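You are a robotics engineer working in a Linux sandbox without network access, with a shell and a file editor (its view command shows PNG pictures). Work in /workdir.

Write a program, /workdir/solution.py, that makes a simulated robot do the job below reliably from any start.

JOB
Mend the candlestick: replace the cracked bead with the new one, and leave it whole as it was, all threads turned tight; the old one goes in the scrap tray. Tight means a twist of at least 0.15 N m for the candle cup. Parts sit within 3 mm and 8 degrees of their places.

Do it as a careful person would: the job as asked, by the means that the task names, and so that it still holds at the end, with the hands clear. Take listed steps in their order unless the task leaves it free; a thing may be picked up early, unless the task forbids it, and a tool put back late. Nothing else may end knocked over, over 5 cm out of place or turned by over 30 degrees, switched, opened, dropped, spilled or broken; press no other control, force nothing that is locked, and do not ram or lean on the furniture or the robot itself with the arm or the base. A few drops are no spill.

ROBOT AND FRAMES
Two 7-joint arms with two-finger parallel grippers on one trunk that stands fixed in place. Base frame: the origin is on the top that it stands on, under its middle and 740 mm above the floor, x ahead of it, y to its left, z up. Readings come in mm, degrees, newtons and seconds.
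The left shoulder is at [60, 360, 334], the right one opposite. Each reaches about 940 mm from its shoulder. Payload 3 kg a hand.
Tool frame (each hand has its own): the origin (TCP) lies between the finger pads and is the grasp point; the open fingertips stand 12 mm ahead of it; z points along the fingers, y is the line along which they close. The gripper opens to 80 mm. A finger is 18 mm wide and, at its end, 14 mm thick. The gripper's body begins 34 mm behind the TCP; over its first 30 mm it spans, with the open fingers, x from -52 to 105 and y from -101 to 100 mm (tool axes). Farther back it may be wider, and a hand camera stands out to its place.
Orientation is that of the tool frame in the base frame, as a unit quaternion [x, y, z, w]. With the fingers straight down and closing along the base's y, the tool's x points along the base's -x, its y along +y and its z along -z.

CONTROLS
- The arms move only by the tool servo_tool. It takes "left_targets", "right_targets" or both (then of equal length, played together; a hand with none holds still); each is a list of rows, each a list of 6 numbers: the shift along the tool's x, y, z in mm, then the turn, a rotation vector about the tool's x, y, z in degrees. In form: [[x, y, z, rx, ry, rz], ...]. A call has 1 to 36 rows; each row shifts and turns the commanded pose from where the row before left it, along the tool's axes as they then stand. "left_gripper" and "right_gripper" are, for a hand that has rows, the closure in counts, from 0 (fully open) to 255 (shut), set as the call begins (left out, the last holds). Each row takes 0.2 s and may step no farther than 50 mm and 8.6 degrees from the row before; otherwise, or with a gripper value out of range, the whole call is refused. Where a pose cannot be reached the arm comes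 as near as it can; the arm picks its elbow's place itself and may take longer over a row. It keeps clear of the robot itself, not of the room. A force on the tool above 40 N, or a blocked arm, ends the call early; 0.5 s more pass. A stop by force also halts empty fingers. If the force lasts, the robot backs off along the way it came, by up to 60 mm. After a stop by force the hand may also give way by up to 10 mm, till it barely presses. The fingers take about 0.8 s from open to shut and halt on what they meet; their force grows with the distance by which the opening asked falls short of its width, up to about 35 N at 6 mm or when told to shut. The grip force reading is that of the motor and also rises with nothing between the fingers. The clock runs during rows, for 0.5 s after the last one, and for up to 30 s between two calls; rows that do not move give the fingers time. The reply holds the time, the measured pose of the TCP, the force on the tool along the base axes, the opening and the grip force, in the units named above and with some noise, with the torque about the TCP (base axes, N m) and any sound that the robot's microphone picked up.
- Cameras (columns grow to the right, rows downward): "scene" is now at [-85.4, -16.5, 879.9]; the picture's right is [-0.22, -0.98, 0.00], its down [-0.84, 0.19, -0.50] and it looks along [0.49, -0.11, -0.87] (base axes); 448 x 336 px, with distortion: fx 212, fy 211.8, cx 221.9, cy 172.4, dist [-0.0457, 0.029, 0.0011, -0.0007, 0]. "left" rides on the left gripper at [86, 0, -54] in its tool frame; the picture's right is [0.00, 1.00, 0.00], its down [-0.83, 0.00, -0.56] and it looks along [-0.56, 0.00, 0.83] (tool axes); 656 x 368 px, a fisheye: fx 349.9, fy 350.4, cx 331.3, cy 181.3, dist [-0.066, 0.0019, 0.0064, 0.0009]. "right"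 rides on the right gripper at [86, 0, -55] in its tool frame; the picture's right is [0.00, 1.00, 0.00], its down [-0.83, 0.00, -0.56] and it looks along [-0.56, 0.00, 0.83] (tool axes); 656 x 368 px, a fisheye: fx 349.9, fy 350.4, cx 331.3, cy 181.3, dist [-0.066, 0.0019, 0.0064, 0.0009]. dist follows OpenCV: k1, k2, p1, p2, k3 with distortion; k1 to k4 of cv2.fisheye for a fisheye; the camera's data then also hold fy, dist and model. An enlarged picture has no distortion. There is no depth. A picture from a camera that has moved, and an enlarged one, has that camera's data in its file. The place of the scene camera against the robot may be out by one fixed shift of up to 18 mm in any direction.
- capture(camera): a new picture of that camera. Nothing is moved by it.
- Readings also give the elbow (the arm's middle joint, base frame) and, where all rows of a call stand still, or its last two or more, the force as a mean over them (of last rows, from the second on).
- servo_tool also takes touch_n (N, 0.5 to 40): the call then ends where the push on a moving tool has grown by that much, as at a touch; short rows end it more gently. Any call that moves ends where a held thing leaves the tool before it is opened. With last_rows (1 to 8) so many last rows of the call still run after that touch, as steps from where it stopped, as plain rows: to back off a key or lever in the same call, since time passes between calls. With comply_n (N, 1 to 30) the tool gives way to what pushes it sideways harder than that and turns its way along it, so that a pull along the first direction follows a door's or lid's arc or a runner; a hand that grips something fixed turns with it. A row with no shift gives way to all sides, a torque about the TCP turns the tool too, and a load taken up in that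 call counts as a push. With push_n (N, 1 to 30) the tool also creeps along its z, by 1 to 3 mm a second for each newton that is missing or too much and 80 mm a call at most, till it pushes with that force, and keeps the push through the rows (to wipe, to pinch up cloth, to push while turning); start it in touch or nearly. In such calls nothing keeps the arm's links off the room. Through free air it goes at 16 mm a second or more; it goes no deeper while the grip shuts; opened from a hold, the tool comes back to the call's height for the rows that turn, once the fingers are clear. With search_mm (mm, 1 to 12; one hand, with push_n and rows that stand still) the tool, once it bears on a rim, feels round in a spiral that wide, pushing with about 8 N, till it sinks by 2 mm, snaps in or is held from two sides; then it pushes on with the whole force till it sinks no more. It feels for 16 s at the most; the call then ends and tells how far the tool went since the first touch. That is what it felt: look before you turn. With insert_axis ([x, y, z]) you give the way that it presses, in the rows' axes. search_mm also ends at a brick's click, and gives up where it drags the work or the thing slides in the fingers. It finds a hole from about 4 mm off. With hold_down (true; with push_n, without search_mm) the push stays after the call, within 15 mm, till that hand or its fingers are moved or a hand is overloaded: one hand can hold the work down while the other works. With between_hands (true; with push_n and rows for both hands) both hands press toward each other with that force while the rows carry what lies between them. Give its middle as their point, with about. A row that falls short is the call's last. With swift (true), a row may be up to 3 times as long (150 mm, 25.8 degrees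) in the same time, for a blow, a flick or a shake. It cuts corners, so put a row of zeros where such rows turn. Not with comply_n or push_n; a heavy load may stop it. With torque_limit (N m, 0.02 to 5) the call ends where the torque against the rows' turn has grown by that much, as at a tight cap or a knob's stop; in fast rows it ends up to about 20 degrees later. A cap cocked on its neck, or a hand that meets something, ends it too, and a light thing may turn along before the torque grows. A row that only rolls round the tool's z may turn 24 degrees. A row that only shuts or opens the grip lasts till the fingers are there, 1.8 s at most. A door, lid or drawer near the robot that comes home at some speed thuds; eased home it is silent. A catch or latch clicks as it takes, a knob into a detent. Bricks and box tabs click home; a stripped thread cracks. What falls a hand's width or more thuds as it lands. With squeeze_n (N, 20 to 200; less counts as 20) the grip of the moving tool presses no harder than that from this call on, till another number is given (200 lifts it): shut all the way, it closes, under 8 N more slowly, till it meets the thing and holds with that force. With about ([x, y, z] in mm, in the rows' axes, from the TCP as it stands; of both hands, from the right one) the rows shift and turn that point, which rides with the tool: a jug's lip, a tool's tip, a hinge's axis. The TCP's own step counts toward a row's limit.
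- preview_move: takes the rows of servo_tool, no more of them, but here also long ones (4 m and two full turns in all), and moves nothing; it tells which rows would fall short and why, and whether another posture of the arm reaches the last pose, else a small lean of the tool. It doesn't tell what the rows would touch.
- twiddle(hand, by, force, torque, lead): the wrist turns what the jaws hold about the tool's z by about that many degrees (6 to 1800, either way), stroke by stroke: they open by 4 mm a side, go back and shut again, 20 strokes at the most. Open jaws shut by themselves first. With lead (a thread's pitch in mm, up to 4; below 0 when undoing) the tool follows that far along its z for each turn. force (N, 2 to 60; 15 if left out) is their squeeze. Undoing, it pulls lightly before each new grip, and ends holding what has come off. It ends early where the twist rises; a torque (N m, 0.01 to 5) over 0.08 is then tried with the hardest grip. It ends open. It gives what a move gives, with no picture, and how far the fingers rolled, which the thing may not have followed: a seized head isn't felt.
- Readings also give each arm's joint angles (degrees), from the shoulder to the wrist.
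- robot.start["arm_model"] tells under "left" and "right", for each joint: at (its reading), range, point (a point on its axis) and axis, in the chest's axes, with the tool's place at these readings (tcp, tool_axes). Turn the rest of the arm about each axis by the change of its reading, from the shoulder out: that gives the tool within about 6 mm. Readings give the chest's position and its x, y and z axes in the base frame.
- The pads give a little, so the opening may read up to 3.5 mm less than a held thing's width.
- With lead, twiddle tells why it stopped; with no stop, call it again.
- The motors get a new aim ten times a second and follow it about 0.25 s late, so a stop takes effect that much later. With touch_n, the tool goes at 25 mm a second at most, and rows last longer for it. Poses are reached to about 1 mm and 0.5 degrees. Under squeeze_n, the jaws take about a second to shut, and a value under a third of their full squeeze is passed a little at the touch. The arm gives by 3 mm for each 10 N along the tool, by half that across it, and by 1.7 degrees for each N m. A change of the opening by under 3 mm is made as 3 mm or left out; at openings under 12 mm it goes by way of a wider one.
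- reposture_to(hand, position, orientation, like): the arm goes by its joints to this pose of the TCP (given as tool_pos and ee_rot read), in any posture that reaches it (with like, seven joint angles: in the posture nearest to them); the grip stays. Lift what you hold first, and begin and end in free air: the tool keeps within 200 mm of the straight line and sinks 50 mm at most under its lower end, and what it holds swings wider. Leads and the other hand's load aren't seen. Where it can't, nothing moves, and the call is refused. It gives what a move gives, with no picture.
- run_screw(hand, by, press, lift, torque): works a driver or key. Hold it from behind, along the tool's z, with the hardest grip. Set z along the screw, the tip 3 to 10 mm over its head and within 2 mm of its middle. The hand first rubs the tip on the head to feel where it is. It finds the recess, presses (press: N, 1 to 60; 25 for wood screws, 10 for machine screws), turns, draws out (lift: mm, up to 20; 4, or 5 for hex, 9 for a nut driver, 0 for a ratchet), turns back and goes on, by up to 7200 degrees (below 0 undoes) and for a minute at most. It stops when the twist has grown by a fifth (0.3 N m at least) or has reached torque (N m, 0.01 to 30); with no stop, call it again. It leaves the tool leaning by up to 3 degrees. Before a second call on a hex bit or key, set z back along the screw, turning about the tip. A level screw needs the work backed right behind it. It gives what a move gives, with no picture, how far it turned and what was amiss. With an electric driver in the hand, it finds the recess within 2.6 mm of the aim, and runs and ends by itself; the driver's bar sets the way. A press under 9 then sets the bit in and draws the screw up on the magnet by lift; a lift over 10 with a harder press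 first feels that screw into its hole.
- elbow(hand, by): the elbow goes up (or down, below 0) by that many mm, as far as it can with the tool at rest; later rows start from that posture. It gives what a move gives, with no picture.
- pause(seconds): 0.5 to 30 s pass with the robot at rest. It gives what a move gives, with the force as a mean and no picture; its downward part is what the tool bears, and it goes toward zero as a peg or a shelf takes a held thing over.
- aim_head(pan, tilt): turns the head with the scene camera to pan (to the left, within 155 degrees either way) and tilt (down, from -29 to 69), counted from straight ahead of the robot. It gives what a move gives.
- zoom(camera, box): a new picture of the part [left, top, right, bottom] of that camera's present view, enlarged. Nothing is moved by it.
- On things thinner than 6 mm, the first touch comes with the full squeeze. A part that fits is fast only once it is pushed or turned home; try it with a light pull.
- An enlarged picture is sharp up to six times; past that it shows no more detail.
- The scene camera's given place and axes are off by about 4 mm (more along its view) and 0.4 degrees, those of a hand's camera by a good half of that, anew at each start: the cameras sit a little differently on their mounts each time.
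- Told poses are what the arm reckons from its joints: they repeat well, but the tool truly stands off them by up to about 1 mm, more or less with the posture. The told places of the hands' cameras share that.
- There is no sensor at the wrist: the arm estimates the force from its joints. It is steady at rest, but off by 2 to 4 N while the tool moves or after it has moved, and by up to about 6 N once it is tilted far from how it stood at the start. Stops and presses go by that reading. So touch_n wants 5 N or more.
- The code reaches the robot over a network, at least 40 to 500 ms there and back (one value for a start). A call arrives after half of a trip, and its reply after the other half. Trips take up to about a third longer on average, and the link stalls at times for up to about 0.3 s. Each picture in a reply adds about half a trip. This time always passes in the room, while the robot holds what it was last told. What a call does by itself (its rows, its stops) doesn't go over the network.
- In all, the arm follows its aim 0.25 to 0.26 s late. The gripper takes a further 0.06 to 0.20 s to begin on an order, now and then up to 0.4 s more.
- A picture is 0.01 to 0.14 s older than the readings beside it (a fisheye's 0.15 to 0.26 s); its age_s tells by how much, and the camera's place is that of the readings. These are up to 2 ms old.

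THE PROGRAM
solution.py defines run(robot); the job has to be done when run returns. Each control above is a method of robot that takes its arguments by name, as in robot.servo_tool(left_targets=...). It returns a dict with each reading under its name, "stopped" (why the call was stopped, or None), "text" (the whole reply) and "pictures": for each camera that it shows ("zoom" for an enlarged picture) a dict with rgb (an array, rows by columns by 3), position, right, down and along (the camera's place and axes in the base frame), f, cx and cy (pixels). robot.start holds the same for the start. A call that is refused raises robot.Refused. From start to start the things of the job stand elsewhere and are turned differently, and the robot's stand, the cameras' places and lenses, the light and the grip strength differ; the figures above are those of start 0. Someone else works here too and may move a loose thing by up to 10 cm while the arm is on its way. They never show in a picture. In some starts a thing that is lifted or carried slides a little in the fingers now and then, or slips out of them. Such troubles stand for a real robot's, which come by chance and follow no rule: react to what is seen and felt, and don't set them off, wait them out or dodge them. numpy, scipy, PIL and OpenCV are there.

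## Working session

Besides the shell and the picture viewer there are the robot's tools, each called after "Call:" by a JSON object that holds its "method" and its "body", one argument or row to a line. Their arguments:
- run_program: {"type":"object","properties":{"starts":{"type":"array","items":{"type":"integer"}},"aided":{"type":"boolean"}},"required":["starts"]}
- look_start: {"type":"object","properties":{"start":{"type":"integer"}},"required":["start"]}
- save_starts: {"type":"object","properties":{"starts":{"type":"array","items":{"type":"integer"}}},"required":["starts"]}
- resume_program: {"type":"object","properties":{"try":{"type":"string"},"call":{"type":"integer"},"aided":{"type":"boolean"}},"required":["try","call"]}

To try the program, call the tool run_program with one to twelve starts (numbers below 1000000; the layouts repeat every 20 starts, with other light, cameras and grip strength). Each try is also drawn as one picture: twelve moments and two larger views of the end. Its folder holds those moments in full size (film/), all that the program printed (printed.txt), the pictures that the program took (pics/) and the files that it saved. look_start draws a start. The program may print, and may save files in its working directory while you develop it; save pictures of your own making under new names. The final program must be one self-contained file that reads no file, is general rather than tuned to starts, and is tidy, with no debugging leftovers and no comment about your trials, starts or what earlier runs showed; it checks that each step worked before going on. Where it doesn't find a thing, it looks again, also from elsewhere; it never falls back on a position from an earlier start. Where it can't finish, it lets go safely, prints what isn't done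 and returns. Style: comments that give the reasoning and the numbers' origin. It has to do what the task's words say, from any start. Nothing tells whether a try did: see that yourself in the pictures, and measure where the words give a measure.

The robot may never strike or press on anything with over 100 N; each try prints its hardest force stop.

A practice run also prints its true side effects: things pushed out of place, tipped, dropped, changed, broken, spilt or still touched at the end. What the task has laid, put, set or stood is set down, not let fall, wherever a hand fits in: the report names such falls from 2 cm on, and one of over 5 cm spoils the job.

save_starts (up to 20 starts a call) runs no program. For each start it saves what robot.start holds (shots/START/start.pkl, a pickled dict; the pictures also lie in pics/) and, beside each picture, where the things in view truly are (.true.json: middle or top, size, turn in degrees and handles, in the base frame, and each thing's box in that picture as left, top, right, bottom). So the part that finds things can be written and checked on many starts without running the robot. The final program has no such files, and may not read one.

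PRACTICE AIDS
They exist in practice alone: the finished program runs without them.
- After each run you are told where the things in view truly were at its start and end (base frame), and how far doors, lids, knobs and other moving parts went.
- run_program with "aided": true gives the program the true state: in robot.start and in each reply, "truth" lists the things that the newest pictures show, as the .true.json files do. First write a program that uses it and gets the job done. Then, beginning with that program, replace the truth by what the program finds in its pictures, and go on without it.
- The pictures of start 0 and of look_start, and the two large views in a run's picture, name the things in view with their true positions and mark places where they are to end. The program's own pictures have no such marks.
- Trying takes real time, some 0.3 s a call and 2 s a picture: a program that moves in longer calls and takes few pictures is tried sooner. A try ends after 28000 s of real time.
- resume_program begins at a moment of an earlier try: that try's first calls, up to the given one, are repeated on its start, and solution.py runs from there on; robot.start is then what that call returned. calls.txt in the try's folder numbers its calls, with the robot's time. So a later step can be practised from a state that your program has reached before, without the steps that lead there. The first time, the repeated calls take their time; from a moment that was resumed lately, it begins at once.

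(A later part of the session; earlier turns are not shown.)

```bash
cd /workdir; cat dev/p1_vision.py dev/p2_find.py
```

```text
"""Mends the candlestick with the left arm.

The cup is unscrewed, cup and yellow bead are set aside, the cracked bead is set into the
scrap tray, and the new bead, the yellow bead and the cup go back on the rod. Each step is
chosen from where the parts were last seen, so a part that slips or is moved is simply
looked for and fetched again. Units are mm, degrees, N and N m, in the robot's base frame.
"""
from collections import namedtuple
from contextlib import suppress

import cv2
import numpy as np
from scipy.optimize import least_squares
from scipy.spatial.transform import Rotation

UP = np.array([0.0, 0.0, 1.0])


def unit(v):
    v = np.asarray(v, float)
    return v / np.linalg.norm(v, axis=-1, keepdims=True)


def turn(rotvec_degrees):
    return Rotation.from_rotvec(rotvec_degrees, degrees=True).as_matrix()


def angle(a, b):
    return np.degrees(np.arccos(np.clip(unit(a) @ unit(b), -1, 1)))


def flat(offset):
    return np.linalg.norm(np.asarray(offset)[..., :2], axis=-1)


def frame_about(axis):
    """Some right-handed frame whose z is the given axis."""
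    x = unit(np.cross(axis, [0, 1, 0] if abs(axis[1]) < 0.9 else [1, 0, 0]))
    return np.column_stack([x, np.cross(axis, x), axis])


def oval(radius, pole, half_height):
    """Profile of an ellipsoid that is cut flat at both ends."""
    lat = np.linspace(-1, 1, 17) * np.arcsin(half_height / pole)
    return list(zip(radius * np.cos(lat), pole * np.sin(lat)))


class Part:
    """A turned part: its colour class, its profile as (radius, height) from below, the height
    of its middle on the whole candlestick, and how far beyond the TCP that lies in the grip."""

    def __init__(self, name, colour, profile, seat=0.0, ahead=0.0):
        self.name, self.colour, self.seat, self.ahead = name, colour, seat, ahead
        self.profile = np.array(profile, float)
        self.radius, self.half = self.profile.max(axis=0)

    def lift(self, axis):
        """How high the middle is over what the part rests on."""
        return np.max(self.profile @ [flat(axis), -axis[2]])

    def rings(self, centre, axis):
        phi = np.radians(np.arange(0, 360, 10))
        circle = np.stack([np.cos(phi), np.sin(phi), 0 * phi], 1)
        local = self.profile[:, :1, None] * circle + self.profile[:, 1:, None] * UP
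        return centre + local @ frame_about(axis).T

    def limb(self, eye):
        """Points and outward normals of the outline seen from eye, all in the part's frame."""
        corner = np.vstack([[0, self.profile[0, 1]], self.profile, [0, self.profile[-1, 1]]])
        side = np.diff(corner, axis=0)
        normal = unit(side[:, ::-1] * [1, -1])
        rho, bearing = np.hypot(eye[0], eye[1]) + 1e-6, np.arctan2(eye[1], eye[0])
        # A face is turned to the eye where slope * cos(phi) > level.
        slope = normal[:, 0] * rho
        level = (normal * corner[:-1]).sum(1) - normal[:, 1] * eye[2]
        points, normals = [], []

        def spun(rz, phi):
            return np.stack(np.broadcast_arrays(rz[..., 0] * np.cos(phi + bearing),
                                                rz[..., 0] * np.sin(phi + bearing), rz[..., 1]), -1)

        for i in range(1, len(side)):
            if abs(level[i]) < abs(slope[i]):  # the two straight flanks of a cone or cylinder
                count = int(np.linalg.norm(side[i])) + 1
                along = corner[i] + side[i] * (np.arange(count)[:, None] + 0.5) / count
                for phi in np.array([-1, 1]) * np.arccos(level[i] / slope[i]):
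                    points.append(spun(along, phi))
                    normals.append(np.tile(spun(normal[i], phi), (count, 1)))
            if side[i - 1, 0] * side[i, 1] > side[i - 1, 1] * side[i, 0]:  # arcs of a convex edge
                phi = np.linspace(-np.pi, np.pi, int(5 * corner[i, 0]) + 8, endpoint=False)
                before, after = (slope[k] * np.cos(phi) - level[k] for k in (i - 1, i))
                on = before * after < 0
                mix = np.abs(after[on, None]) * normal[i - 1] + np.abs(before[on, None]) * normal[i]
                points.append(spun(corner[i], phi[on]))
                normals.append(spun(unit(mix), phi[on]))
        return np.vstack(points), np.vstack(normals)


# Profiles as the outlines measure in the hand camera. Heights count from the middle of a
# part, those of the foot from the table. The fingertips stand 12 mm beyond the TCP: so gripped,
# they end 2 mm over the cup's flange and 3 mm over the table beside the yellow bead.
FOOT = Part("foot", "gold", [(42, 0), (42, 3.8), (14, 12), (11, 24)])
CRACKED = Part("cracked bead", "red", oval(18.8, 17.7, 16), 90.0, 6.0)
NEW = Part("new bead", "red", oval(18.8, 17.7, 16), 90.0, 6.0)
YELLOW = Part("yellow bead", "gold", [(7.5, -12), (16.9, -0.9), (16.9, 0.9), (7.5, 12)], 118.0, 3.0)
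CUP = Part("cup", "gold", [(11.6, -19), (11.6, -7), (20.9, -4), (20.9, -2), (13.2, -2), (13.2, 19)], 149.0, 12.0)
TEAL_HEIGHT = 41.0  # the lowest bead, the only thing of its colour, marks the candlestick from afar
ROD_TOP = 139.0
TRAY = (130.0, 110.0, 22.0)  # length, width and height of either tray
TRAY_FLOOR = 4.0


def camera_axes(picture):
    return np.column_stack([picture[k] for k in ("right", "down", "along")])


class View:
    """A picture, its camera model and its colour maps."""

    def __init__(self, picture, wood=None, mount=np.zeros(6)):
        self.picture = picture
        self.remount(mount)
        self.rgb = cv2.GaussianBlur(picture["rgb"].astype(np.float32), (0, 0), 0.8)
        self.size = self.rgb.shape[:2]
        self.wood = self.table_colour() if wood is None else wood
        # Colours are taken against the table top, which removes the camera's cast; the
        # added 10 keeps the grain of dark pixels from reading as colour.
        log = np.log(self.rgb + 10) - np.log(self.wood + 10)
        self.warm, self.golden = log[..., 0] - log[..., 1], log[..., 1] - log[..., 2]
        self.masks = {"red": (self.warm > 0.4) & (self.golden < 0.25),
                      "teal": self.warm < -0.5,
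                      "gold": self.golden > 0.35}

    def remount(self, mount):
        """Corrects the told camera pose by a shift (mm) and a turn (degrees) in its own axes."""
        told = camera_axes(self.picture)
        self.eye = self.picture["position"] + told @ mount[:3]
        self.axes = told @ turn(mount[3:])

    def table_colour(self):
        x, y = np.meshgrid(np.arange(120, 420, 6), np.arange(-300, 300, 6))
        uv = self.project(np.stack([x, y, 0 * x], -1).reshape(-1, 3))
        u, v = uv[self.shows(uv)].astype(int).T
        return np.median(self.rgb[v, u], axis=0)

    def distort(self, local):
        pic = self.picture
        x, y, z = np.moveaxis(local, -1, 0)
        if pic.get("model") == "fisheye":
            r = np.hypot(x, y) + 1e-9
            t = np.minimum(np.arctan2(r, z), 1.6)
            scale = t * np.polyval([*pic["dist"][::-1], 1], t * t) / r
            x, y = x * scale, y * scale
        else:
            x, y = x / z, y / z
            if "dist" in pic:
                k1, k2, p1, p2, k3 = pic["dist"]
                r2 = x * x + y * y
                scale = np.polyval([k3, k2, k1, 1], r2)
                x, y = (x * scale + 2 * p1 * x * y + p2 * (r2 + 2 * x * x),
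                        y * scale + 2 * p2 * x * y + p1 * (r2 + 2 * y * y))
        return np.stack([pic["cx"] + pic["f"] * x, pic["cy"] + pic.get("fy", pic["f"]) * y], -1)

    def project(self, points):
        return self.distort((np.asarray(points, float) - self.eye) @ self.axes)

    def shows(self, uv, border=2):
        return ((uv >= border) & (uv < np.array(self.size[::-1]) - 1 - border)).all(-1)

    def on_level(self, uv, z):
        """Where the ray through a pixel meets the level z."""
        fit = least_squares(lambda xy: self.distort(np.array([*xy, 1.0])) - uv, [0.0, 0.0])
        ray = self.axes @ [*fit.x, 1.0]
        return self.eye + ray * (z - self.eye[2]) / min(ray[2], -1e-3)

    def sample(self, image, uv):
        uv = uv.astype(np.float32)
        return cv2.remap(image.astype(np.float32), uv[..., 0], uv[..., 1], cv2.INTER_LINEAR,
                         borderMode=cv2.BORDER_REPLICATE)

    def silhouette(self, part, centre, axis=UP):
        rings = np.round(16 * self.project(part.rings(centre, axis))).astype(np.int32)
        mask = np.zeros(self.size, np.uint8)
        for low, high in zip(rings, rings[1:]):
            cv2.fillConvexPoly(mask, cv2.convexHull(np.vstack([low, high])), 1, shift=4)
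        return mask > 0

    def edges(self, part, centre, axis, reach):
        """Looks up to reach mm across the expected outline for the edge of the part's colour.

        Returns the outline points that have such an edge (part's frame), the edge pixels,
        their normals and the share of the outline in view that they make up.
        """
        frame = frame_about(axis)
        local, outward = part.limb((self.eye - centre) @ frame)
        points = centre + local @ frame.T
        uv = self.project(points)
        normal = self.project(points + outward @ frame.T) - uv
        scale = np.median(np.linalg.norm(normal, axis=1))
        normal = unit(normal)
        outer = self.sample(self.silhouette(part, centre, axis), (uv + 2.5 * normal)[None])[0] < 0.5
        keep = outer & self.shows(uv, 4)
        local, uv, normal = local[keep], uv[keep], normal[keep]
        if len(uv) == 0:
            return local, uv, normal, 0.0
        steps = np.arange(-int(2 * reach * scale) - 7, int(2 * reach * scale) + 8) / 2
        line = uv[:, None] + steps[:, None] * normal[:, None]
        # The edge is placed on a difference of channels, which is nil on wood in light and
        # shade alike and, being linear, falls fastest on the true outline despite blur.
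        plus, minus = (0, 1) if part.colour == "red" else (1, 2)
        rgb = self.sample(self.rgb, line)
        level = rgb[..., plus] / self.wood[plus] - rgb[..., minus] / self.wood[minus]
        member = self.sample(self.masks[part.colour], line) > 0.5
        if part.colour == "gold":  # brass may glare white, over 205 where the wood has 100 to 200
            background, peak = rgb[:, -1:, 1], rgb[..., 1].max(1, keepdims=True)
            glare = np.clip((rgb[..., 1] - background) / (peak - background + 1), 0, 1)
            glare *= peak > np.maximum(205, background + 20)
            level, member = level + (0.6 - level) * glare, member | (glare > 0.5)
        fall = level[:, 3:-5] - level[:, 5:-3]
        steps = steps[4:-4]
        score = fall * (member[:, :-8] & ~member[:, 8:]) / (1 + (steps / steps[-1]) ** 2)
        best = np.clip(score.argmax(1), 2, len(steps) - 3)
        rows = np.arange(len(uv))
        found = score[rows, best] > 0.01
        near = best[:, None] + np.arange(-2, 3)
        weight = np.maximum(fall[rows[:, None], near], 1e-6) ** 3
        shift = (weight * steps[near]).sum(1) / weight.sum(1)
        return local[found], (uv + shift[:, None] * normal)[found], normal[found], found.mean()


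def fit_outlines(scene, spread, reaches=(8, 4, 2, 1)):
    """Fits parameters, starting from nought, so that outlines lie on their edges.

    scene(x) lists (view, part, centre, axis); spread is how far each parameter may be off.
    Returns the parameters and, for each entry, the share of its outline that matched.
    """
    x = np.zeros(len(spread))
    for reach in reaches:
        matches = [view.edges(part, centre, axis, reach) for view, part, centre, axis in scene(x)]
        frames = [frame_about(axis) for *_, axis in scene(x)]

        def misses(x):
            out = []
            for (view, _, centre, axis), frame, (local, uv, normal, _) in zip(scene(x), frames, matches):
                frame = turn(np.degrees(np.cross(frame[:, 2], axis))) @ frame
                out.append(((view.project(centre + local @ frame.T) - uv) * normal).sum(1))
            return out

        def cost(x):
            miss = np.concatenate(misses(x))
            # Cauchy's loss: cracks, highlights and things in front give stray edges.
            width = 0.6 * reach
            return np.append(np.sign(miss) * width * np.sqrt(np.log1p((miss / width) ** 2)), 2 * x / spread)

        x = least_squares(cost, x, x_scale=spread, max_nfev=15).x
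    shares = []
    for (view, _, centre, _), match, miss in zip(scene(x), matches, misses(x)):
        # An edge matches within 1.2 pixels or, close up, within the 0.6 mm to which the profiles are true.
        slack = max(1.2, 0.6 * view.picture["f"] / np.linalg.norm(centre - view.eye))
        shares.append(match[3] * np.mean(np.abs(miss) < slack) if len(miss) else 0.0)
    return x, shares


def blobs(view, mask, z, least, most):
    """Patches of mask on the table whose size, at height z, is that of a disc of a radius
    between least and most. Returns (place, patch) for each, the largest first."""
    count, labels, stats, middles = cv2.connectedComponentsWithStats(mask.astype(np.uint8))
    found = []
    for i in sorted(range(1, count), key=lambda i: -stats[i, cv2.CC_STAT_AREA])[:12]:
        place = view.on_level(middles[i], z)
        radius = np.sqrt(stats[i, cv2.CC_STAT_AREA] / np.pi) * np.linalg.norm(place - view.eye) / view.picture["f"]
        if least < radius < most and -50 < place[0] < 620 and -560 < place[1] < 480:
            found.append((place, labels == i))
    return found


def level_map(view, z, step, box=(60, 640, -560, 480)):
    """The picture redrawn as a map of the level z: the points, their pixels, which are in view."""
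    x, y = np.meshgrid(np.arange(box[0], box[1], step), np.arange(box[2], box[3], step), indexing="ij")
    points = np.stack([x, y, 0 * x + z], -1).astype(float)
    uv = view.project(points)
    return points, uv, view.shows(uv)


def table_edge(view):
    """The x of the table's front edge, where the pale top gives way to the darker floor."""
    points, uv, _ = level_map(view, 0, 4, (340, 680, -300, 300))
    profile = np.median(view.sample(view.rgb[..., 2], uv), axis=1)
    return points[np.argmax(profile[:-4] - profile[4:]) + 2, 0, 0]


def find_tray(view, dark, near=None, hidden=None):
    """The dark (scrap) or white (spares) tray, as (middle, yaw), or None.

    Both are greyer than the wood. A rectangle of their size, with a band of table around
    it, is slid and turned over a map of the level of half their height.
    """
    step = 4
    points, uv, seen = level_map(view, TRAY[2] / 2, step)
    light = view.rgb.sum(-1)
    light /= np.median(light[np.abs(view.warm) + np.abs(view.golden) < 0.12])
    grey = (view.warm + view.golden < -0.13) & (view.warm > -0.4)
    vote = 2 * view.sample(grey & (light < 1.05 if dark else light > 1.05), uv) - 1
    if hidden is not None:
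        seen &= view.sample(hidden, uv) < 0.5
    vote *= seen
    x, y = np.meshgrid(*[np.arange(-108, 109, step)] * 2, indexing="ij")
    best = (0.0, None)
    for yaw in range(0, 180, 6):
        c, s = np.cos(np.radians(yaw)), np.sin(np.radians(yaw))
        out = np.maximum(np.abs(c * x + s * y) - TRAY[0] / 2, np.abs(c * y - s * x) - TRAY[1] / 2)
        inside, band = out < 0, (out >= 0) & (out < 20)
        kernel = (inside / inside.sum() - band / band.sum()).astype(np.float32) / 2
        score = cv2.filter2D(vote, -1, kernel, borderType=cv2.BORDER_CONSTANT)
        if near is not None:
            score *= flat(points - near) < 170
        at = np.unravel_index(score.argmax(), score.shape)
        if score[at] > best[0]:
            best = (score[at], (points[at] * [1, 1, 0], yaw))
    return best[1] if best[0] > 0.5 else None


def tray_gap(tray, points):
    """Level distance from a tray's rim, below nought inside."""
    local = np.abs((points - tray[0]) @ turn(tray[1] * UP))
    return np.maximum(local[..., 0] - TRAY[0] / 2, local[..., 1] - TRAY[1] / 2)


def find_bore(view, part, centre):
    """The way that a bead's bore faces: where a dark disc lies in a lighter ring on the bead.

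    Returns the axis, on the camera's side, and the contrast (log of the ratio of light).
    """
    u, v = np.meshgrid(*[np.arange(-80, 81, 1.5)] * 2)
    swing = np.stack([u, v, 0 * u], -1)[np.hypot(u, v) <= 80]
    frames = frame_about(unit(view.eye - centre)) @ turn(swing)
    phi = np.radians(np.arange(0, 360, 30))
    rings = np.vstack([np.stack([r * np.cos(phi), r * np.sin(phi), 0 * phi + part.half], 1)
                       for r in (1.5, 3.2, 5.2, 6.5)])
    uv = view.project(centre + np.einsum("nij,kj->nki", frames, rings))
    light = np.log(view.sample(view.rgb[..., 0], uv) + 10)
    own = view.sample(view.masks[part.colour], uv[:, 24:]).mean(1)
    contrast = (light[:, 24:].mean(1) - light[:, :24].mean(1)) * own * view.shows(uv).all(1)
    return frames[contrast.argmax(), :, 2], contrast.max()


def loose_parts(view, hidden):
    """What lies about in a view, outside the hidden pixels, as (the parts it may be, place, patch)."""
    found = []
    for colour in ("red", "gold"):
        mask = cv2.morphologyEx((view.masks[colour] & ~hidden).astype(np.uint8), cv2.MORPH_CLOSE, np.ones((3, 3)))
        for place, patch in blobs(view, mask, 17, 9, 27):
            if patch[[0, -1]].any() or patch[:, [0, -1]].any():  # cut off by the picture's border
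                continue
            whole = np.zeros(view.size, np.uint8)
            cv2.drawContours(whole, cv2.findContours(patch.astype(np.uint8), cv2.RETR_EXTERNAL,
                                                     cv2.CHAIN_APPROX_SIMPLE)[0], -1, 1, cv2.FILLED)
            if colour == "gold":  # under the lamp, brass looks like yellow paint: only the shape tells
                parts = (CUP, YELLOW)
            else:  # the cracks show bare wood on about a tenth of the bead
                cv2.fillConvexPoly(whole, cv2.convexHull(cv2.findNonZero(whole)), 1)
                inner = cv2.erode(whole, np.ones((5, 5))) > 0
                bare = (view.warm < 0.35) & (view.golden > -0.02) & inner
                parts = (CRACKED if bare.sum() > 0.025 * inner.sum() else NEW,)
            found.append((parts, place, whole > 0))
    return found


def measure(views, part, middle, axis, spread, lean=0.0, reaches=(10, 5, 2, 1)):
    """Refines a part's middle and axis. The columns of spread say which way and how far (mm) the
    middle may be off, lean (radians) the axis. Returns both and the share matched in the last view."""
    frame = frame_about(axis)

    def pose(x):
        return middle + spread @ x[:3], unit(frame @ [*(lean * x[3:]), 1])

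    x, shares = fit_outlines(lambda x: [(view, part, *pose(x)) for view in views], np.ones(5), reaches)
    return *pose(x), shares[-1]


def rest_pose(part, sights, floor):
    """How a part lies on a level floor, from (view, patch) pairs: its middle, its axis and the
    share of its outline that bears this out."""
    def middle_of(view, mask, z):
        return view.on_level(np.argwhere(mask).mean(0)[::-1], z)

    def laid(view, patch, axis):
        """The middle that lays the outline over the patch, and how well the two then overlap."""
        z = floor + part.lift(axis)
        middle = middle_of(view, patch, z)
        middle = 2 * middle - middle_of(view, view.silhouette(part, middle, axis), z)
        shape = view.silhouette(part, middle, axis)
        return middle, (shape & patch).sum() / (shape | patch).sum()

    def fitted(axis):
        lean = 0.15 if part.colour == "gold" and flat(axis) > 0.1 else 0.0
        middle, _ = laid(*sights[-1], axis)
        return measure([view for view, _ in sights], part, middle, axis, np.diag([10, 10, 0.3]), lean, (5, 2, 1))

    if part is CUP:  # it rests on its collar, on its mouth, or on its flange and either end
        axes = [UP, -UP] + [max((turn(way * UP) @ turn([0, tilt, 0]) @ UP for way in range(0, 360, 15)),
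                                key=lambda axis: sum(laid(*sight, axis)[1] for sight in sights)) for tilt in (58, 110)]
    else:  # a bead's outline says little of its axis, its bore does
        axis, _ = max((find_bore(view, part, middle_of(view, patch, floor + part.half + 1)) for view, patch in sights),
                      key=lambda bore: bore[1])
        axes = [UP if angle(axis, UP) < 18 else axis]  # a bead that leans by under 29 degrees rocks back onto its end
    # Where outlines fit alike, as from straight above, the part is taken to stand as it was set down.
    return max(map(fitted, axes), key=lambda pose: pose[2] + 0.05 * (pose[1][2] > 0.99))
```

```bash
cd /workdir; cat dev/p3_arm.py dev/p4_job.py
```

```text
STILL = [0.0] * 6
PALM = 34.0  # the gripper's body begins this far behind the TCP
GIVE = 0.35  # arm and pads give by this many mm for each newton along the tool


class Setback(Exception):
    """A step went wrong, but may be tried again."""


class Unfinished(Exception):
    """The job cannot be finished."""


def facing(yaw, tilt=0.0):
    """Fingers down and closing level; a tilt below nought lifts the camera's side."""
    return turn(yaw * UP) @ turn([0, -tilt, 0]) @ np.diag([-1.0, 1.0, -1.0])


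def yaw_of(rotation):
    return np.degrees(np.arctan2(-rotation[0, 1], rotation[1, 1]))


def rotvec(rotation):
    return Rotation.from_matrix(rotation).as_rotvec(degrees=True)


def at_height(point, z):
    return np.append(point[:2], z)


def hand_points(opening):
    """Points on the fingers, body, camera and wrist in the tool frame, for clearance checks. The
    fingertips' way inward counts too, or a tray's wall could be gripped along with a part."""
    def box(xs, ys, zs):
        return np.array([[x, y, z] for x in xs for y in ys for z in zs], float)

    tips, roots = np.linspace(12, opening / 2 + 14, 7), opening / 2 + np.array([14, 28])
    return np.vstack([box((-9, 0, 9), [*tips, *-tips], (12, -8)), box((-10, 10), [*roots, *-roots], (-22,)),
                      box((-32, 0, 32), np.linspace(-101, 101, 13), (-PALM, -65, -100)),
                      box((-52,), (-22, 0, 22), (-54, -95)), box((60, 85, 105), (-16, 16), (-38, -70)),
                      box((-50, 0, 50), (-50, 0, 50), (-110, -160))])


def roll_rows(degrees, pace=23.5):
    """Rows about the tool's own axis; above nought is clockwise from above."""
    count = int(abs(degrees) / pace) + 1
    return [[0, 0, 0, 0, 0, degrees / count]] * count


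class Arm:
    """One arm: its readings and its moves."""

    def __init__(self, robot, side):
        self.robot, self.side = robot, side
        self.reading = dict(robot.start, stopped=None)
        self.shoulder = np.add(robot.start["chest position"], robot.start["arm_model"][side]["point"][0])

    def call(self, name, **given):
        reply = getattr(self.robot, name)(**given)
        self.reading.update(reply)
        return reply

    def read(self, name):
        return np.array(self.reading[f"{self.side}_{name}"], float)

    @property
    def position(self):
        return self.read("tool_pos")

    @property
    def rotation(self):
        return Rotation.from_quat(self.read("ee_rot")).as_matrix()

    @property
    def width(self):
        return float(self.read("gripper_width"))

    def bearing(self, point):
        return np.degrees(np.arctan2(point[1] - self.shoulder[1], point[0] - self.shoulder[0]))

    def outward(self, point):
        return unit(at_height(point - self.shoulder, 0))

    def lean(self, point, rotation):
        """About how far a pose pushes the elbow back past the shoulder. The upper arm is 327 mm long,
        the forearm 393; the wrist is 207 behind the TCP and 88 off the tool's axis, toward the elbow."""
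        elbow = (self.shoulder + 327 * UP - point) @ rotation
        return 393 - np.hypot(elbow[2] + 207, flat(elbow) - 88)

    def heading(self, point=None, rotation=None):
        """The tool's yaw against the line from the shoulder, now or at a pose. It is about the
        last joint's angle, so it is wrapped opposite the middle of that joint's range."""
        if point is None:
            point, rotation = self.position, self.rotation
        return (yaw_of(rotation) - self.bearing(point) + 225) % 360 - 225

    def play(self, rows, opening=None, **options):
        """Runs rows, 36 to a call. Returns why they were cut short, or None."""
        if opening is not None:
            options[f"{self.side}_gripper"] = int(np.clip(round(255 * (1 - opening / 80)), 0, 255))
        rows = np.asarray(rows, float).tolist()
        for first in range(0, len(rows), 36):
            reply = self.call("servo_tool", **{f"{self.side}_targets": rows[first:first + 36]}, **options)
            if reply["stopped"]:
                return reply["stopped"]
        return None

    def rows_through(self, stops, pace, swing=8):
        """Rows along straight lines. Yaw and lean change apart, so that what is held stays
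        upright and the last joint never has to pass its stop."""
        point, rotation, rows = self.position, self.rotation, []
        for goal, aim in stops:
            yaws = [self.bearing(p) + self.heading(p, r) for p, r in ((point, rotation), (goal, aim))]
            lean = turn(-yaws[0] * UP) @ rotation
            change = rotvec(lean.T @ turn(-yaws[1] * UP) @ aim)
            degrees = np.hypot(yaws[1] - yaws[0], np.linalg.norm(change))
            count = int(max(np.linalg.norm(goal - point) / pace, degrees / swing)) + 1
            step = (goal - point) / count
            for share in np.arange(1, count + 1) / count:
                then = turn((yaws[0] + share * (yaws[1] - yaws[0])) * UP) @ lean @ turn(share * change)
                rows.append([*(step @ rotation), *rotvec(rotation.T @ then)])
                rotation = then
            point = goal
        return rows

    def can_reach(self, stops):
        rows = np.array(self.rows_through(stops, 90, 24)).tolist()
        return "fall short" not in self.robot.preview_move(**{f"{self.side}_targets": rows})["text"]

    def move(self, *stops, pace=40, **options):
        """Moves through (point, rotation) stops at pace mm a row. The still row at the end
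        lets the arm, which follows 0.25 s late, come to rest before it is read."""
        return self.play(self.rows_through(stops, pace) + [STILL], **options)

    def settle(self, point, rotation):
        """Takes out the millimetre or so by which a move misses."""
        for _ in range(3):
            if np.linalg.norm(point - self.position) < 0.45 and np.linalg.norm(rotvec(self.rotation.T @ rotation)) < 0.3:
                break
            self.move((point, rotation), pace=10)

    def roll_to(self, heading, **options):
        return self.play(roll_rows(self.heading() - heading) + [STILL], **options)

    def grip(self, opening):
        return self.play([STILL], opening=opening)

    def press(self, newtons):
        """Leans on what the tool touches by so much more, through the arm's give. Under the load the
        arm also sags outward by a fifth as much, which is made up for lest it drag the foot along."""
        shift = GIVE * newtons * (-self.outward(self.position) / 5 - UP)
        return self.play([[*shift @ self.rotation, 0, 0, 0]])

    def raise_elbow(self):
        """The elbow swings aside for a cramped pose and stays there, where it may meet the room."""
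        if abs(((self.read("elbow") - self.shoulder) @ turn(self.bearing(self.position) * UP))[1]) > 90:
            self.call("elbow", hand=self.side, by=200)

    def fold(self, angles):
        """Goes from the starting posture to the one with these joint angles."""
        model, chest = self.robot.start["arm_model"][self.side], self.robot.start["chest position"]
        point, rotation = self.position - chest, self.rotation
        for pivot, axis, now, then in reversed(list(zip(model["point"], model["axis"], model["at"], angles))):
            swing = turn(np.multiply(axis, then - now))
            point, rotation = pivot + swing @ (point - pivot), swing @ rotation
        self.call("reposture_to", hand=self.side, position=(point + chest).tolist(),
                  orientation=Rotation.from_matrix(rotation).as_quat().tolist(), like=list(angles))


TRAVEL = 195.0  # TCP height at which the fingers pass over the cup, and a held cup over the rod
LOOKOUT = (260.0, -34.0)  # TCP height and tilt at which the hand camera sees 350 by 850 mm straight below it
TILTS = (-45.0, 15.0)  # between these, neither the gripper's body nor its camera meets the table
HEADINGS = range(-180, 91, 15)  # they keep the last joint 29 degrees inside its stops
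LEAN = 25.0  # the wall on the left may be 170 mm from the shoulder, and the elbow is 120 mm thick that way
OPEN = 56.0  # 7 mm a side clear of the cup's flange, and the fingers still fit into a tray

Held = namedtuple("Held", "part middle axis")  # middle and axis in the tool frame


class OutOfReach(Setback):
    """No way to hold the hand gets it to a place."""


def plumb_tilt(axis):
    """The tilt of the hand that stands an axis of the tool frame most nearly upright."""
    return -np.degrees(np.arctan2(axis[0], -axis[2]))


class Bench:
    """What is known of the table, with the ways to look at it and to move over it."""

    def __init__(self, robot):
        self.robot, self.arm = robot, Arm(robot, "left")
        self.edge = self.stick = self.scrap = self.spares = None
        self.stack = [CRACKED, YELLOW, CUP]  # the parts on the rod that have to do with the job
        self.loose = {}  # where each part that lies about was last seen
        self.held = None
        self.wood = None
        self.mount = np.zeros(6)  # how the hand camera is off its told pose
        self.off_centre = 0.0  # where along the tool's y the pads meet
        self.shunned = []  # headings with which the present step has failed
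        picture = robot.start["pictures"]["left"]
        axes = camera_axes(picture)
        self.tool_in_camera = ((self.arm.position - picture["position"]) @ axes, axes.T @ self.arm.rotation)

    # Moving

    def checked(self, stopped):
        """After a move: is the part still in the fingers, and did the hand run free?"""
        if self.held and not self.gripping():
            raise Setback(f"the {self.held.part.name} slipped from the fingers")
        if stopped:
            raise Setback(stopped)

    def gripping(self):
        """The parts are 23 to 42 mm across wherever they are gripped, the rod is 6."""
        return 15 < self.arm.width < 46 and "left the tool" not in (self.arm.reading["stopped"] or "")

    def route(self, point, rotation):
        """The stops on the way to a pose: up, over everything and down, unless it is next door."""
        here, now = self.arm.position, self.arm.rotation
        stops = [(point, rotation)]
        if flat(point - here) > 12 or np.linalg.norm(rotvec(now.T @ rotation)) > 10:
            if point[2] < TRAVEL - 3:
                stops.insert(0, (at_height(point, TRAVEL), rotation))
            if here[2] < TRAVEL - 3:
                stops.insert(0, (at_height(here, TRAVEL), now))
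        return stops

    def travel(self, point, rotation, **options):
        self.checked(self.arm.move(*self.route(point, rotation), pace=28 if self.held else 40, **options))
        if np.linalg.norm(point - self.arm.position) > 6:
            raise Setback("the arm fell short")

    def reach(self, point, rotation):
        """The last of the way down round a part: slowly, and no further if a finger lands on something."""
        self.checked(self.arm.move((point, rotation), pace=5, touch_n=10))

    def rise(self, height=TRAVEL, pace=30):
        if self.arm.position[2] < height - 3:
            self.checked(self.arm.move((at_height(self.arm.position, height), self.arm.rotation), pace=pace))

    def clearance(self, point, rotation, but):
        """The least gap between the open hand and what stands on the table."""
        points = point + hand_points(OPEN) @ rotation.T
        posts = [(place, 22, 42) for part, place in self.loose.items() if part is not but]  # place, radius, top
        if but is not FOOT and self.stick is not None:
            posts += [(self.stick, 22, 175), (self.stick, 42, 12)]
        gaps = [np.maximum(flat(points - place) - radius, points[:, 2] - top) for place, radius, top in posts]
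        gaps += [np.maximum(np.abs(tray_gap(tray, points) + 2) - 3, points[:, 2] - TRAY[2])
                 for tray in (self.scrap, self.spares) if tray]
        return np.min(gaps, initial=np.inf)

    def plan(self, middle, ahead=0.0, tilts=(0,), but=None, cost=lambda rotation: 0):
        """The tool's rotation for having middle ahead of the TCP. Room for the elbow and the hand counts
        most, up to 12 mm, then the caller's cost and the order of the tilts, then an easy posture."""
        options = []
        for rank, tilt in enumerate(tilts):
            for heading in HEADINGS:
                rotation = facing(self.arm.bearing(middle) + heading, tilt)
                point = middle - ahead * rotation[:, 2]
                gap = self.clearance(point, rotation, but)
                lean = self.arm.lean(at_height(point, max(point[2], TRAVEL)), rotation)
                score = 4 * min(gap, 12) - 300 * (gap < 1) - 0.5 * max(lean, 0) - 200 * (lean > LEAN) - cost(rotation) - 5 * rank
                # The wrist, 214 mm behind the TCP, can be 260 to 800 mm from its shoulder; near either end it is awkward.
                awkward = abs(flat(point - 214 * rotation[:, 2] - self.arm.shoulder) - 530) - 180
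                score -= 0.2 * max(awkward, 0) + 0.04 * abs(heading - self.arm.heading())
                score -= sum(8 * (abs(heading - h) < 40) for h in self.shunned)
                if awkward < 90 and lean < 2 * LEAN:
                    options.append((score, point, rotation))
        for score, point, rotation in sorted(options, key=lambda option: -option[0]):
            # A closer look will still shift the place, so the arm must reach a little round it too.
            around = [(point + [x, y, 0], rotation) for x, y in ((10, 10), (10, -10), (-10, -10), (-10, 10))]
            if self.arm.can_reach(self.route(point, rotation) + around):
                log("plan", middle, score, self.arm.heading(middle, rotation), plumb_tilt(UP @ rotation), self.arm.read("joint angles"))
                return rotation
        raise OutOfReach("a place is out of the arm's reach")

    def tcp_for(self, middle, rotation, ahead):
        """Where to grip a part. Fingertips that shut while they bear on the table would jam."""
        point = middle - rotation @ [0, self.off_centre, ahead]
        return at_height(point, max(point[2], self.floor(middle) + 2.5 - min(hand_points(OPEN) @ rotation[2])))

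    def free_spot(self):
        """A place on the table to set a part down, with room for the hand and in easy reach."""
        x, y = np.meshgrid(np.arange(150, self.edge - 60, 10), np.arange(-300, 280, 10))
        spots = np.stack([x, y, 0 * x], -1).reshape(-1, 3).astype(float)
        reach = flat(spots - self.arm.shoulder)
        # The hand is 100 mm wide to either side; the mast and the other shoulder are 60 and 150 in radius.
        room = [flat(spots - self.stick) - 135, reach - 385, 680 - reach, flat(spots) - 200,
                flat(spots - self.arm.shoulder * [1, -1, 1]) - 280, self.edge - 110 - spots[:, 0]]
        room += [tray_gap(tray, spots) - 55 for tray in (self.scrap, self.spares) if tray]
        room += [flat(spots - place) - 95 for place in self.loose.values()]
        score = np.minimum(room, 0).sum(0) - 0.03 * flat(spots - self.stick) + 0.04 * np.minimum(self.edge - spots[:, 0], 200)
        return spots[score.argmax()]

    # Looking

    def look(self):
        view = View(self.arm.call("capture", camera="left")["pictures"]["left"], self.wood, self.mount)
        self.wood = view.wood
        return view

    def survey(self):
        """A first, rough plan of the table from the head; what it misses the hand looks for later."""
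        whole = View(self.arm.call("capture", camera="scene")["pictures"]["scene"])
        self.edge = table_edge(whole)
        uv = whole.project([[x, y, 0] for x in (60, 560) for y in (-520, 400)])
        box = np.clip([*uv.min(0), *uv.max(0)], 0, np.tile(whole.size[::-1], 2))
        # Enlarged, since a bead is only eight pixels wide in the plain picture.
        view = View(self.arm.call("zoom", camera="scene", box=box.round().tolist())["pictures"]["zoom"], whole.wood)
        self.scrap, self.spares = find_tray(view, True), find_tray(view, False)
        for place, _ in blobs(view, view.masks["teal"], TEAL_HEIGHT, 6, 25)[:1]:
            self.stick = at_height(place, 0)
            for bead, _ in blobs(view, view.masks["red"], 20, 12, 26):
                if flat(bead - self.stick) > 60:
                    self.loose.setdefault(NEW, bead)
        log("survey", self.edge, self.stick, self.scrap, self.spares, self.loose.get(NEW))

    def search(self, what, near, detect, yaw=None):
        """Looks till detect(view) finds something: over the place where it was last seen, then from
        higher up, then all over the table, each time both ways round. Returns the view and the find."""
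        places = np.array([(200, -60, 0), (400, -200, 0), (400, 150, 0)], float)
        posts = [(place, *LOOKOUT, way) for way in (0, 90) for place in places]
        if near is not None:
            posts = [(near, *LOOKOUT, yaw), (near, *LOOKOUT, self.arm.bearing(near))] + posts
            if near is self.stick or self.arm.lean(at_height(near, TRAVEL), facing(0)) < LEAN:
                posts.insert(0, (near, TRAVEL, 0, yaw))
        for place, height, tilt, way in posts:
            def askew(rotation):
                return 0 if way is None else 30 * abs(np.sin(np.radians(yaw_of(rotation) - way)))

            # Near the shoulder the lookout stays 330 mm away from it, to keep the elbow off the wall.
            point = at_height(place, height) + self.arm.outward(place) * max(330 - flat(place - self.arm.shoulder), 0)
            try:
                rotation = self.plan(point, tilts=(tilt,), cost=askew)
            except OutOfReach:
                continue
            self.travel(point, rotation)
            self.arm.raise_elbow()
            view = self.look()
            found = detect(view)
            if found:
                return view, found
            log("not seen", what, point)
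        raise Unfinished(f"the {what} was not found")

    def see_stick(self, view):
        """Measures where the foot stands; returns whether it was seen."""
        guesses = [] if self.stick is None else [(self.stick, (4, 2, 1))]
        guesses += [(at_height(place, 0), (20, 10, 4, 2, 1))
                    for place, _ in blobs(view, view.masks["teal"], TEAL_HEIGHT, 6, 28)]
        for guess, reaches in guesses:
            if view.shows(view.project(guess), 25):
                place, _, share = measure([view], FOOT, guess, UP, np.diag([30, 30, 0]), reaches=reaches)
                if share > 0.4:
                    self.stick = place
                    return True
        return False

    def watch_stick(self):
        """A view that bears out that the candlestick stands about where it stood."""
        view, before = self.look(), self.stick
        if not self.see_stick(view) or flat(self.stick - before) > 12:
            raise Setback("the candlestick is not where it stood")
        return view

    def hover(self):
        """Brings the hand over the candlestick, wherever that now stands. Returns the view from there."""
        for _ in range(4):
            view, _ = self.search("candlestick", self.stick, self.see_stick)
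            if np.linalg.norm(at_height(self.stick, TRAVEL) - self.arm.position) < 10:
                return view
        raise Setback("the hand does not get over the candlestick")

    def on_rod(self, view, part, height):
        """The height of a part's middle on the rod, or None if it isn't within 5 mm of the given one."""
        play = 0.15 if part is CUP else 0.6  # a bead's bore is 2 mm wider than the rod
        middle, _, share = measure([view], part, at_height(self.stick, height), UP, np.diag([play, play, 3]), reaches=(5, 2, 1))
        log("on_rod", part.name, middle - self.stick, share)
        return middle[2] if share > 0.35 else None

    def see_held(self, view):
        """Measures anew how the held part sits in the fingers."""
        part, middle, axis = self.held
        axes = camera_axes(view.picture)
        point, rotation = view.picture["position"] + axes @ self.tool_in_camera[0], axes @ self.tool_in_camera[1]
        guess = ([view], part, point + rotation @ middle, rotation @ axis)
        # From one view, the distance shows only in the size, and shade makes that seem smaller. So
        # the part is taken to sit as it was gripped, unless another pose fits clearly better.
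        firm = measure(*guess, rotation @ np.diag([0.05, 1, 2]), reaches=(1.5, 1))
        slid = measure(*guess, rotation @ np.diag([6, 1, 6]), 0.15 if part.colour == "gold" else 0.0)
        middle, axis, share = slid if slid[2] > firm[2] + 0.1 else firm
        log("held", part.name, *[[(m - point) @ rotation, np.degrees((a @ rotation)[:2]), s] for m, a, s in (firm, slid)])
        if share < 0.3:
            raise Setback(f"the {part.name} is not to be seen in the fingers")
        self.held = Held(part, (middle - point) @ rotation, axis @ rotation)
        if part is CUP and self.sits_well(*self.held):
            self.off_centre = self.held.middle[1]

    def sits_well(self, part, middle, axis):
        """Whether a part so held can go on the rod. The cup turns about the tool's axis, so it must
        not lean; for a bead the hand can."""
        return np.linalg.norm(middle - [0, 0, part.ahead]) < 7 and angle(axis, -UP) < (4 if part is CUP else 20)

    def floor(self, place):
        return TRAY_FLOOR * any(tray and tray_gap(tray, place) < 0 for tray in (self.scrap, self.spares))

    def sight(self, view, part):
        """A loose part's patch in a view and its pose from that alone, or None."""
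        self.see_stick(view)
        hidden = np.any([view.silhouette(piece, at_height(self.stick, piece.seat)) for piece in (FOOT, *self.stack)], axis=0)
        found = loose_parts(view, cv2.dilate(np.uint8(hidden), np.ones((7, 7))) > 0)
        for parts, place, patch in sorted(found, key=lambda find: flat(find[1] - self.arm.position)):
            if part not in parts or place[0] > self.edge:
                continue
            # A tray that the part is in or beside may have been moved as well.
            if self.scrap and tray_gap(self.scrap, place) < 70:
                self.scrap = find_tray(view, True, self.scrap[0]) or self.scrap
            if self.spares and tray_gap(self.spares, place) < 70:
                self.spares = find_tray(view, False, self.spares[0]) or self.spares
            poses = {rival: rest_pose(rival, [(view, patch)], self.floor(place)) for rival in parts if rival not in self.stack}
            log("sight", part.name, *poses[part], [pose[2] for pose in poses.values()])
            if poses[part][2] >= max(0.45, *(pose[2] for pose in poses.values())):
                return patch, poses[part]
        return None

    def locate(self, part):
        """Finds a loose part. Returns its middle, its axis and the last view of it."""
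        def find(yaw=None):
            view, (patch, pose) = self.search(part.name, self.loose.get(part), lambda view: self.sight(view, part), yaw)
            self.loose[part] = pose[0]
            return (view, patch), pose

        sight, pose = find()
        if pose[1][2] < 0.99 or flat(pose[0] - self.arm.position) > 100:
            # One view leaves open whether a part leans toward the camera or away: look from the side too.
            first, (sight, pose) = sight, find(yaw_of(self.arm.rotation) + 90)
            both = rest_pose(part, [first, sight], self.floor(pose[0]))
            log("both", both)
            if both[2] > pose[2] - 0.1:  # else it has moved in between
                pose = both
        return pose[0], pose[1], sight[0]
```

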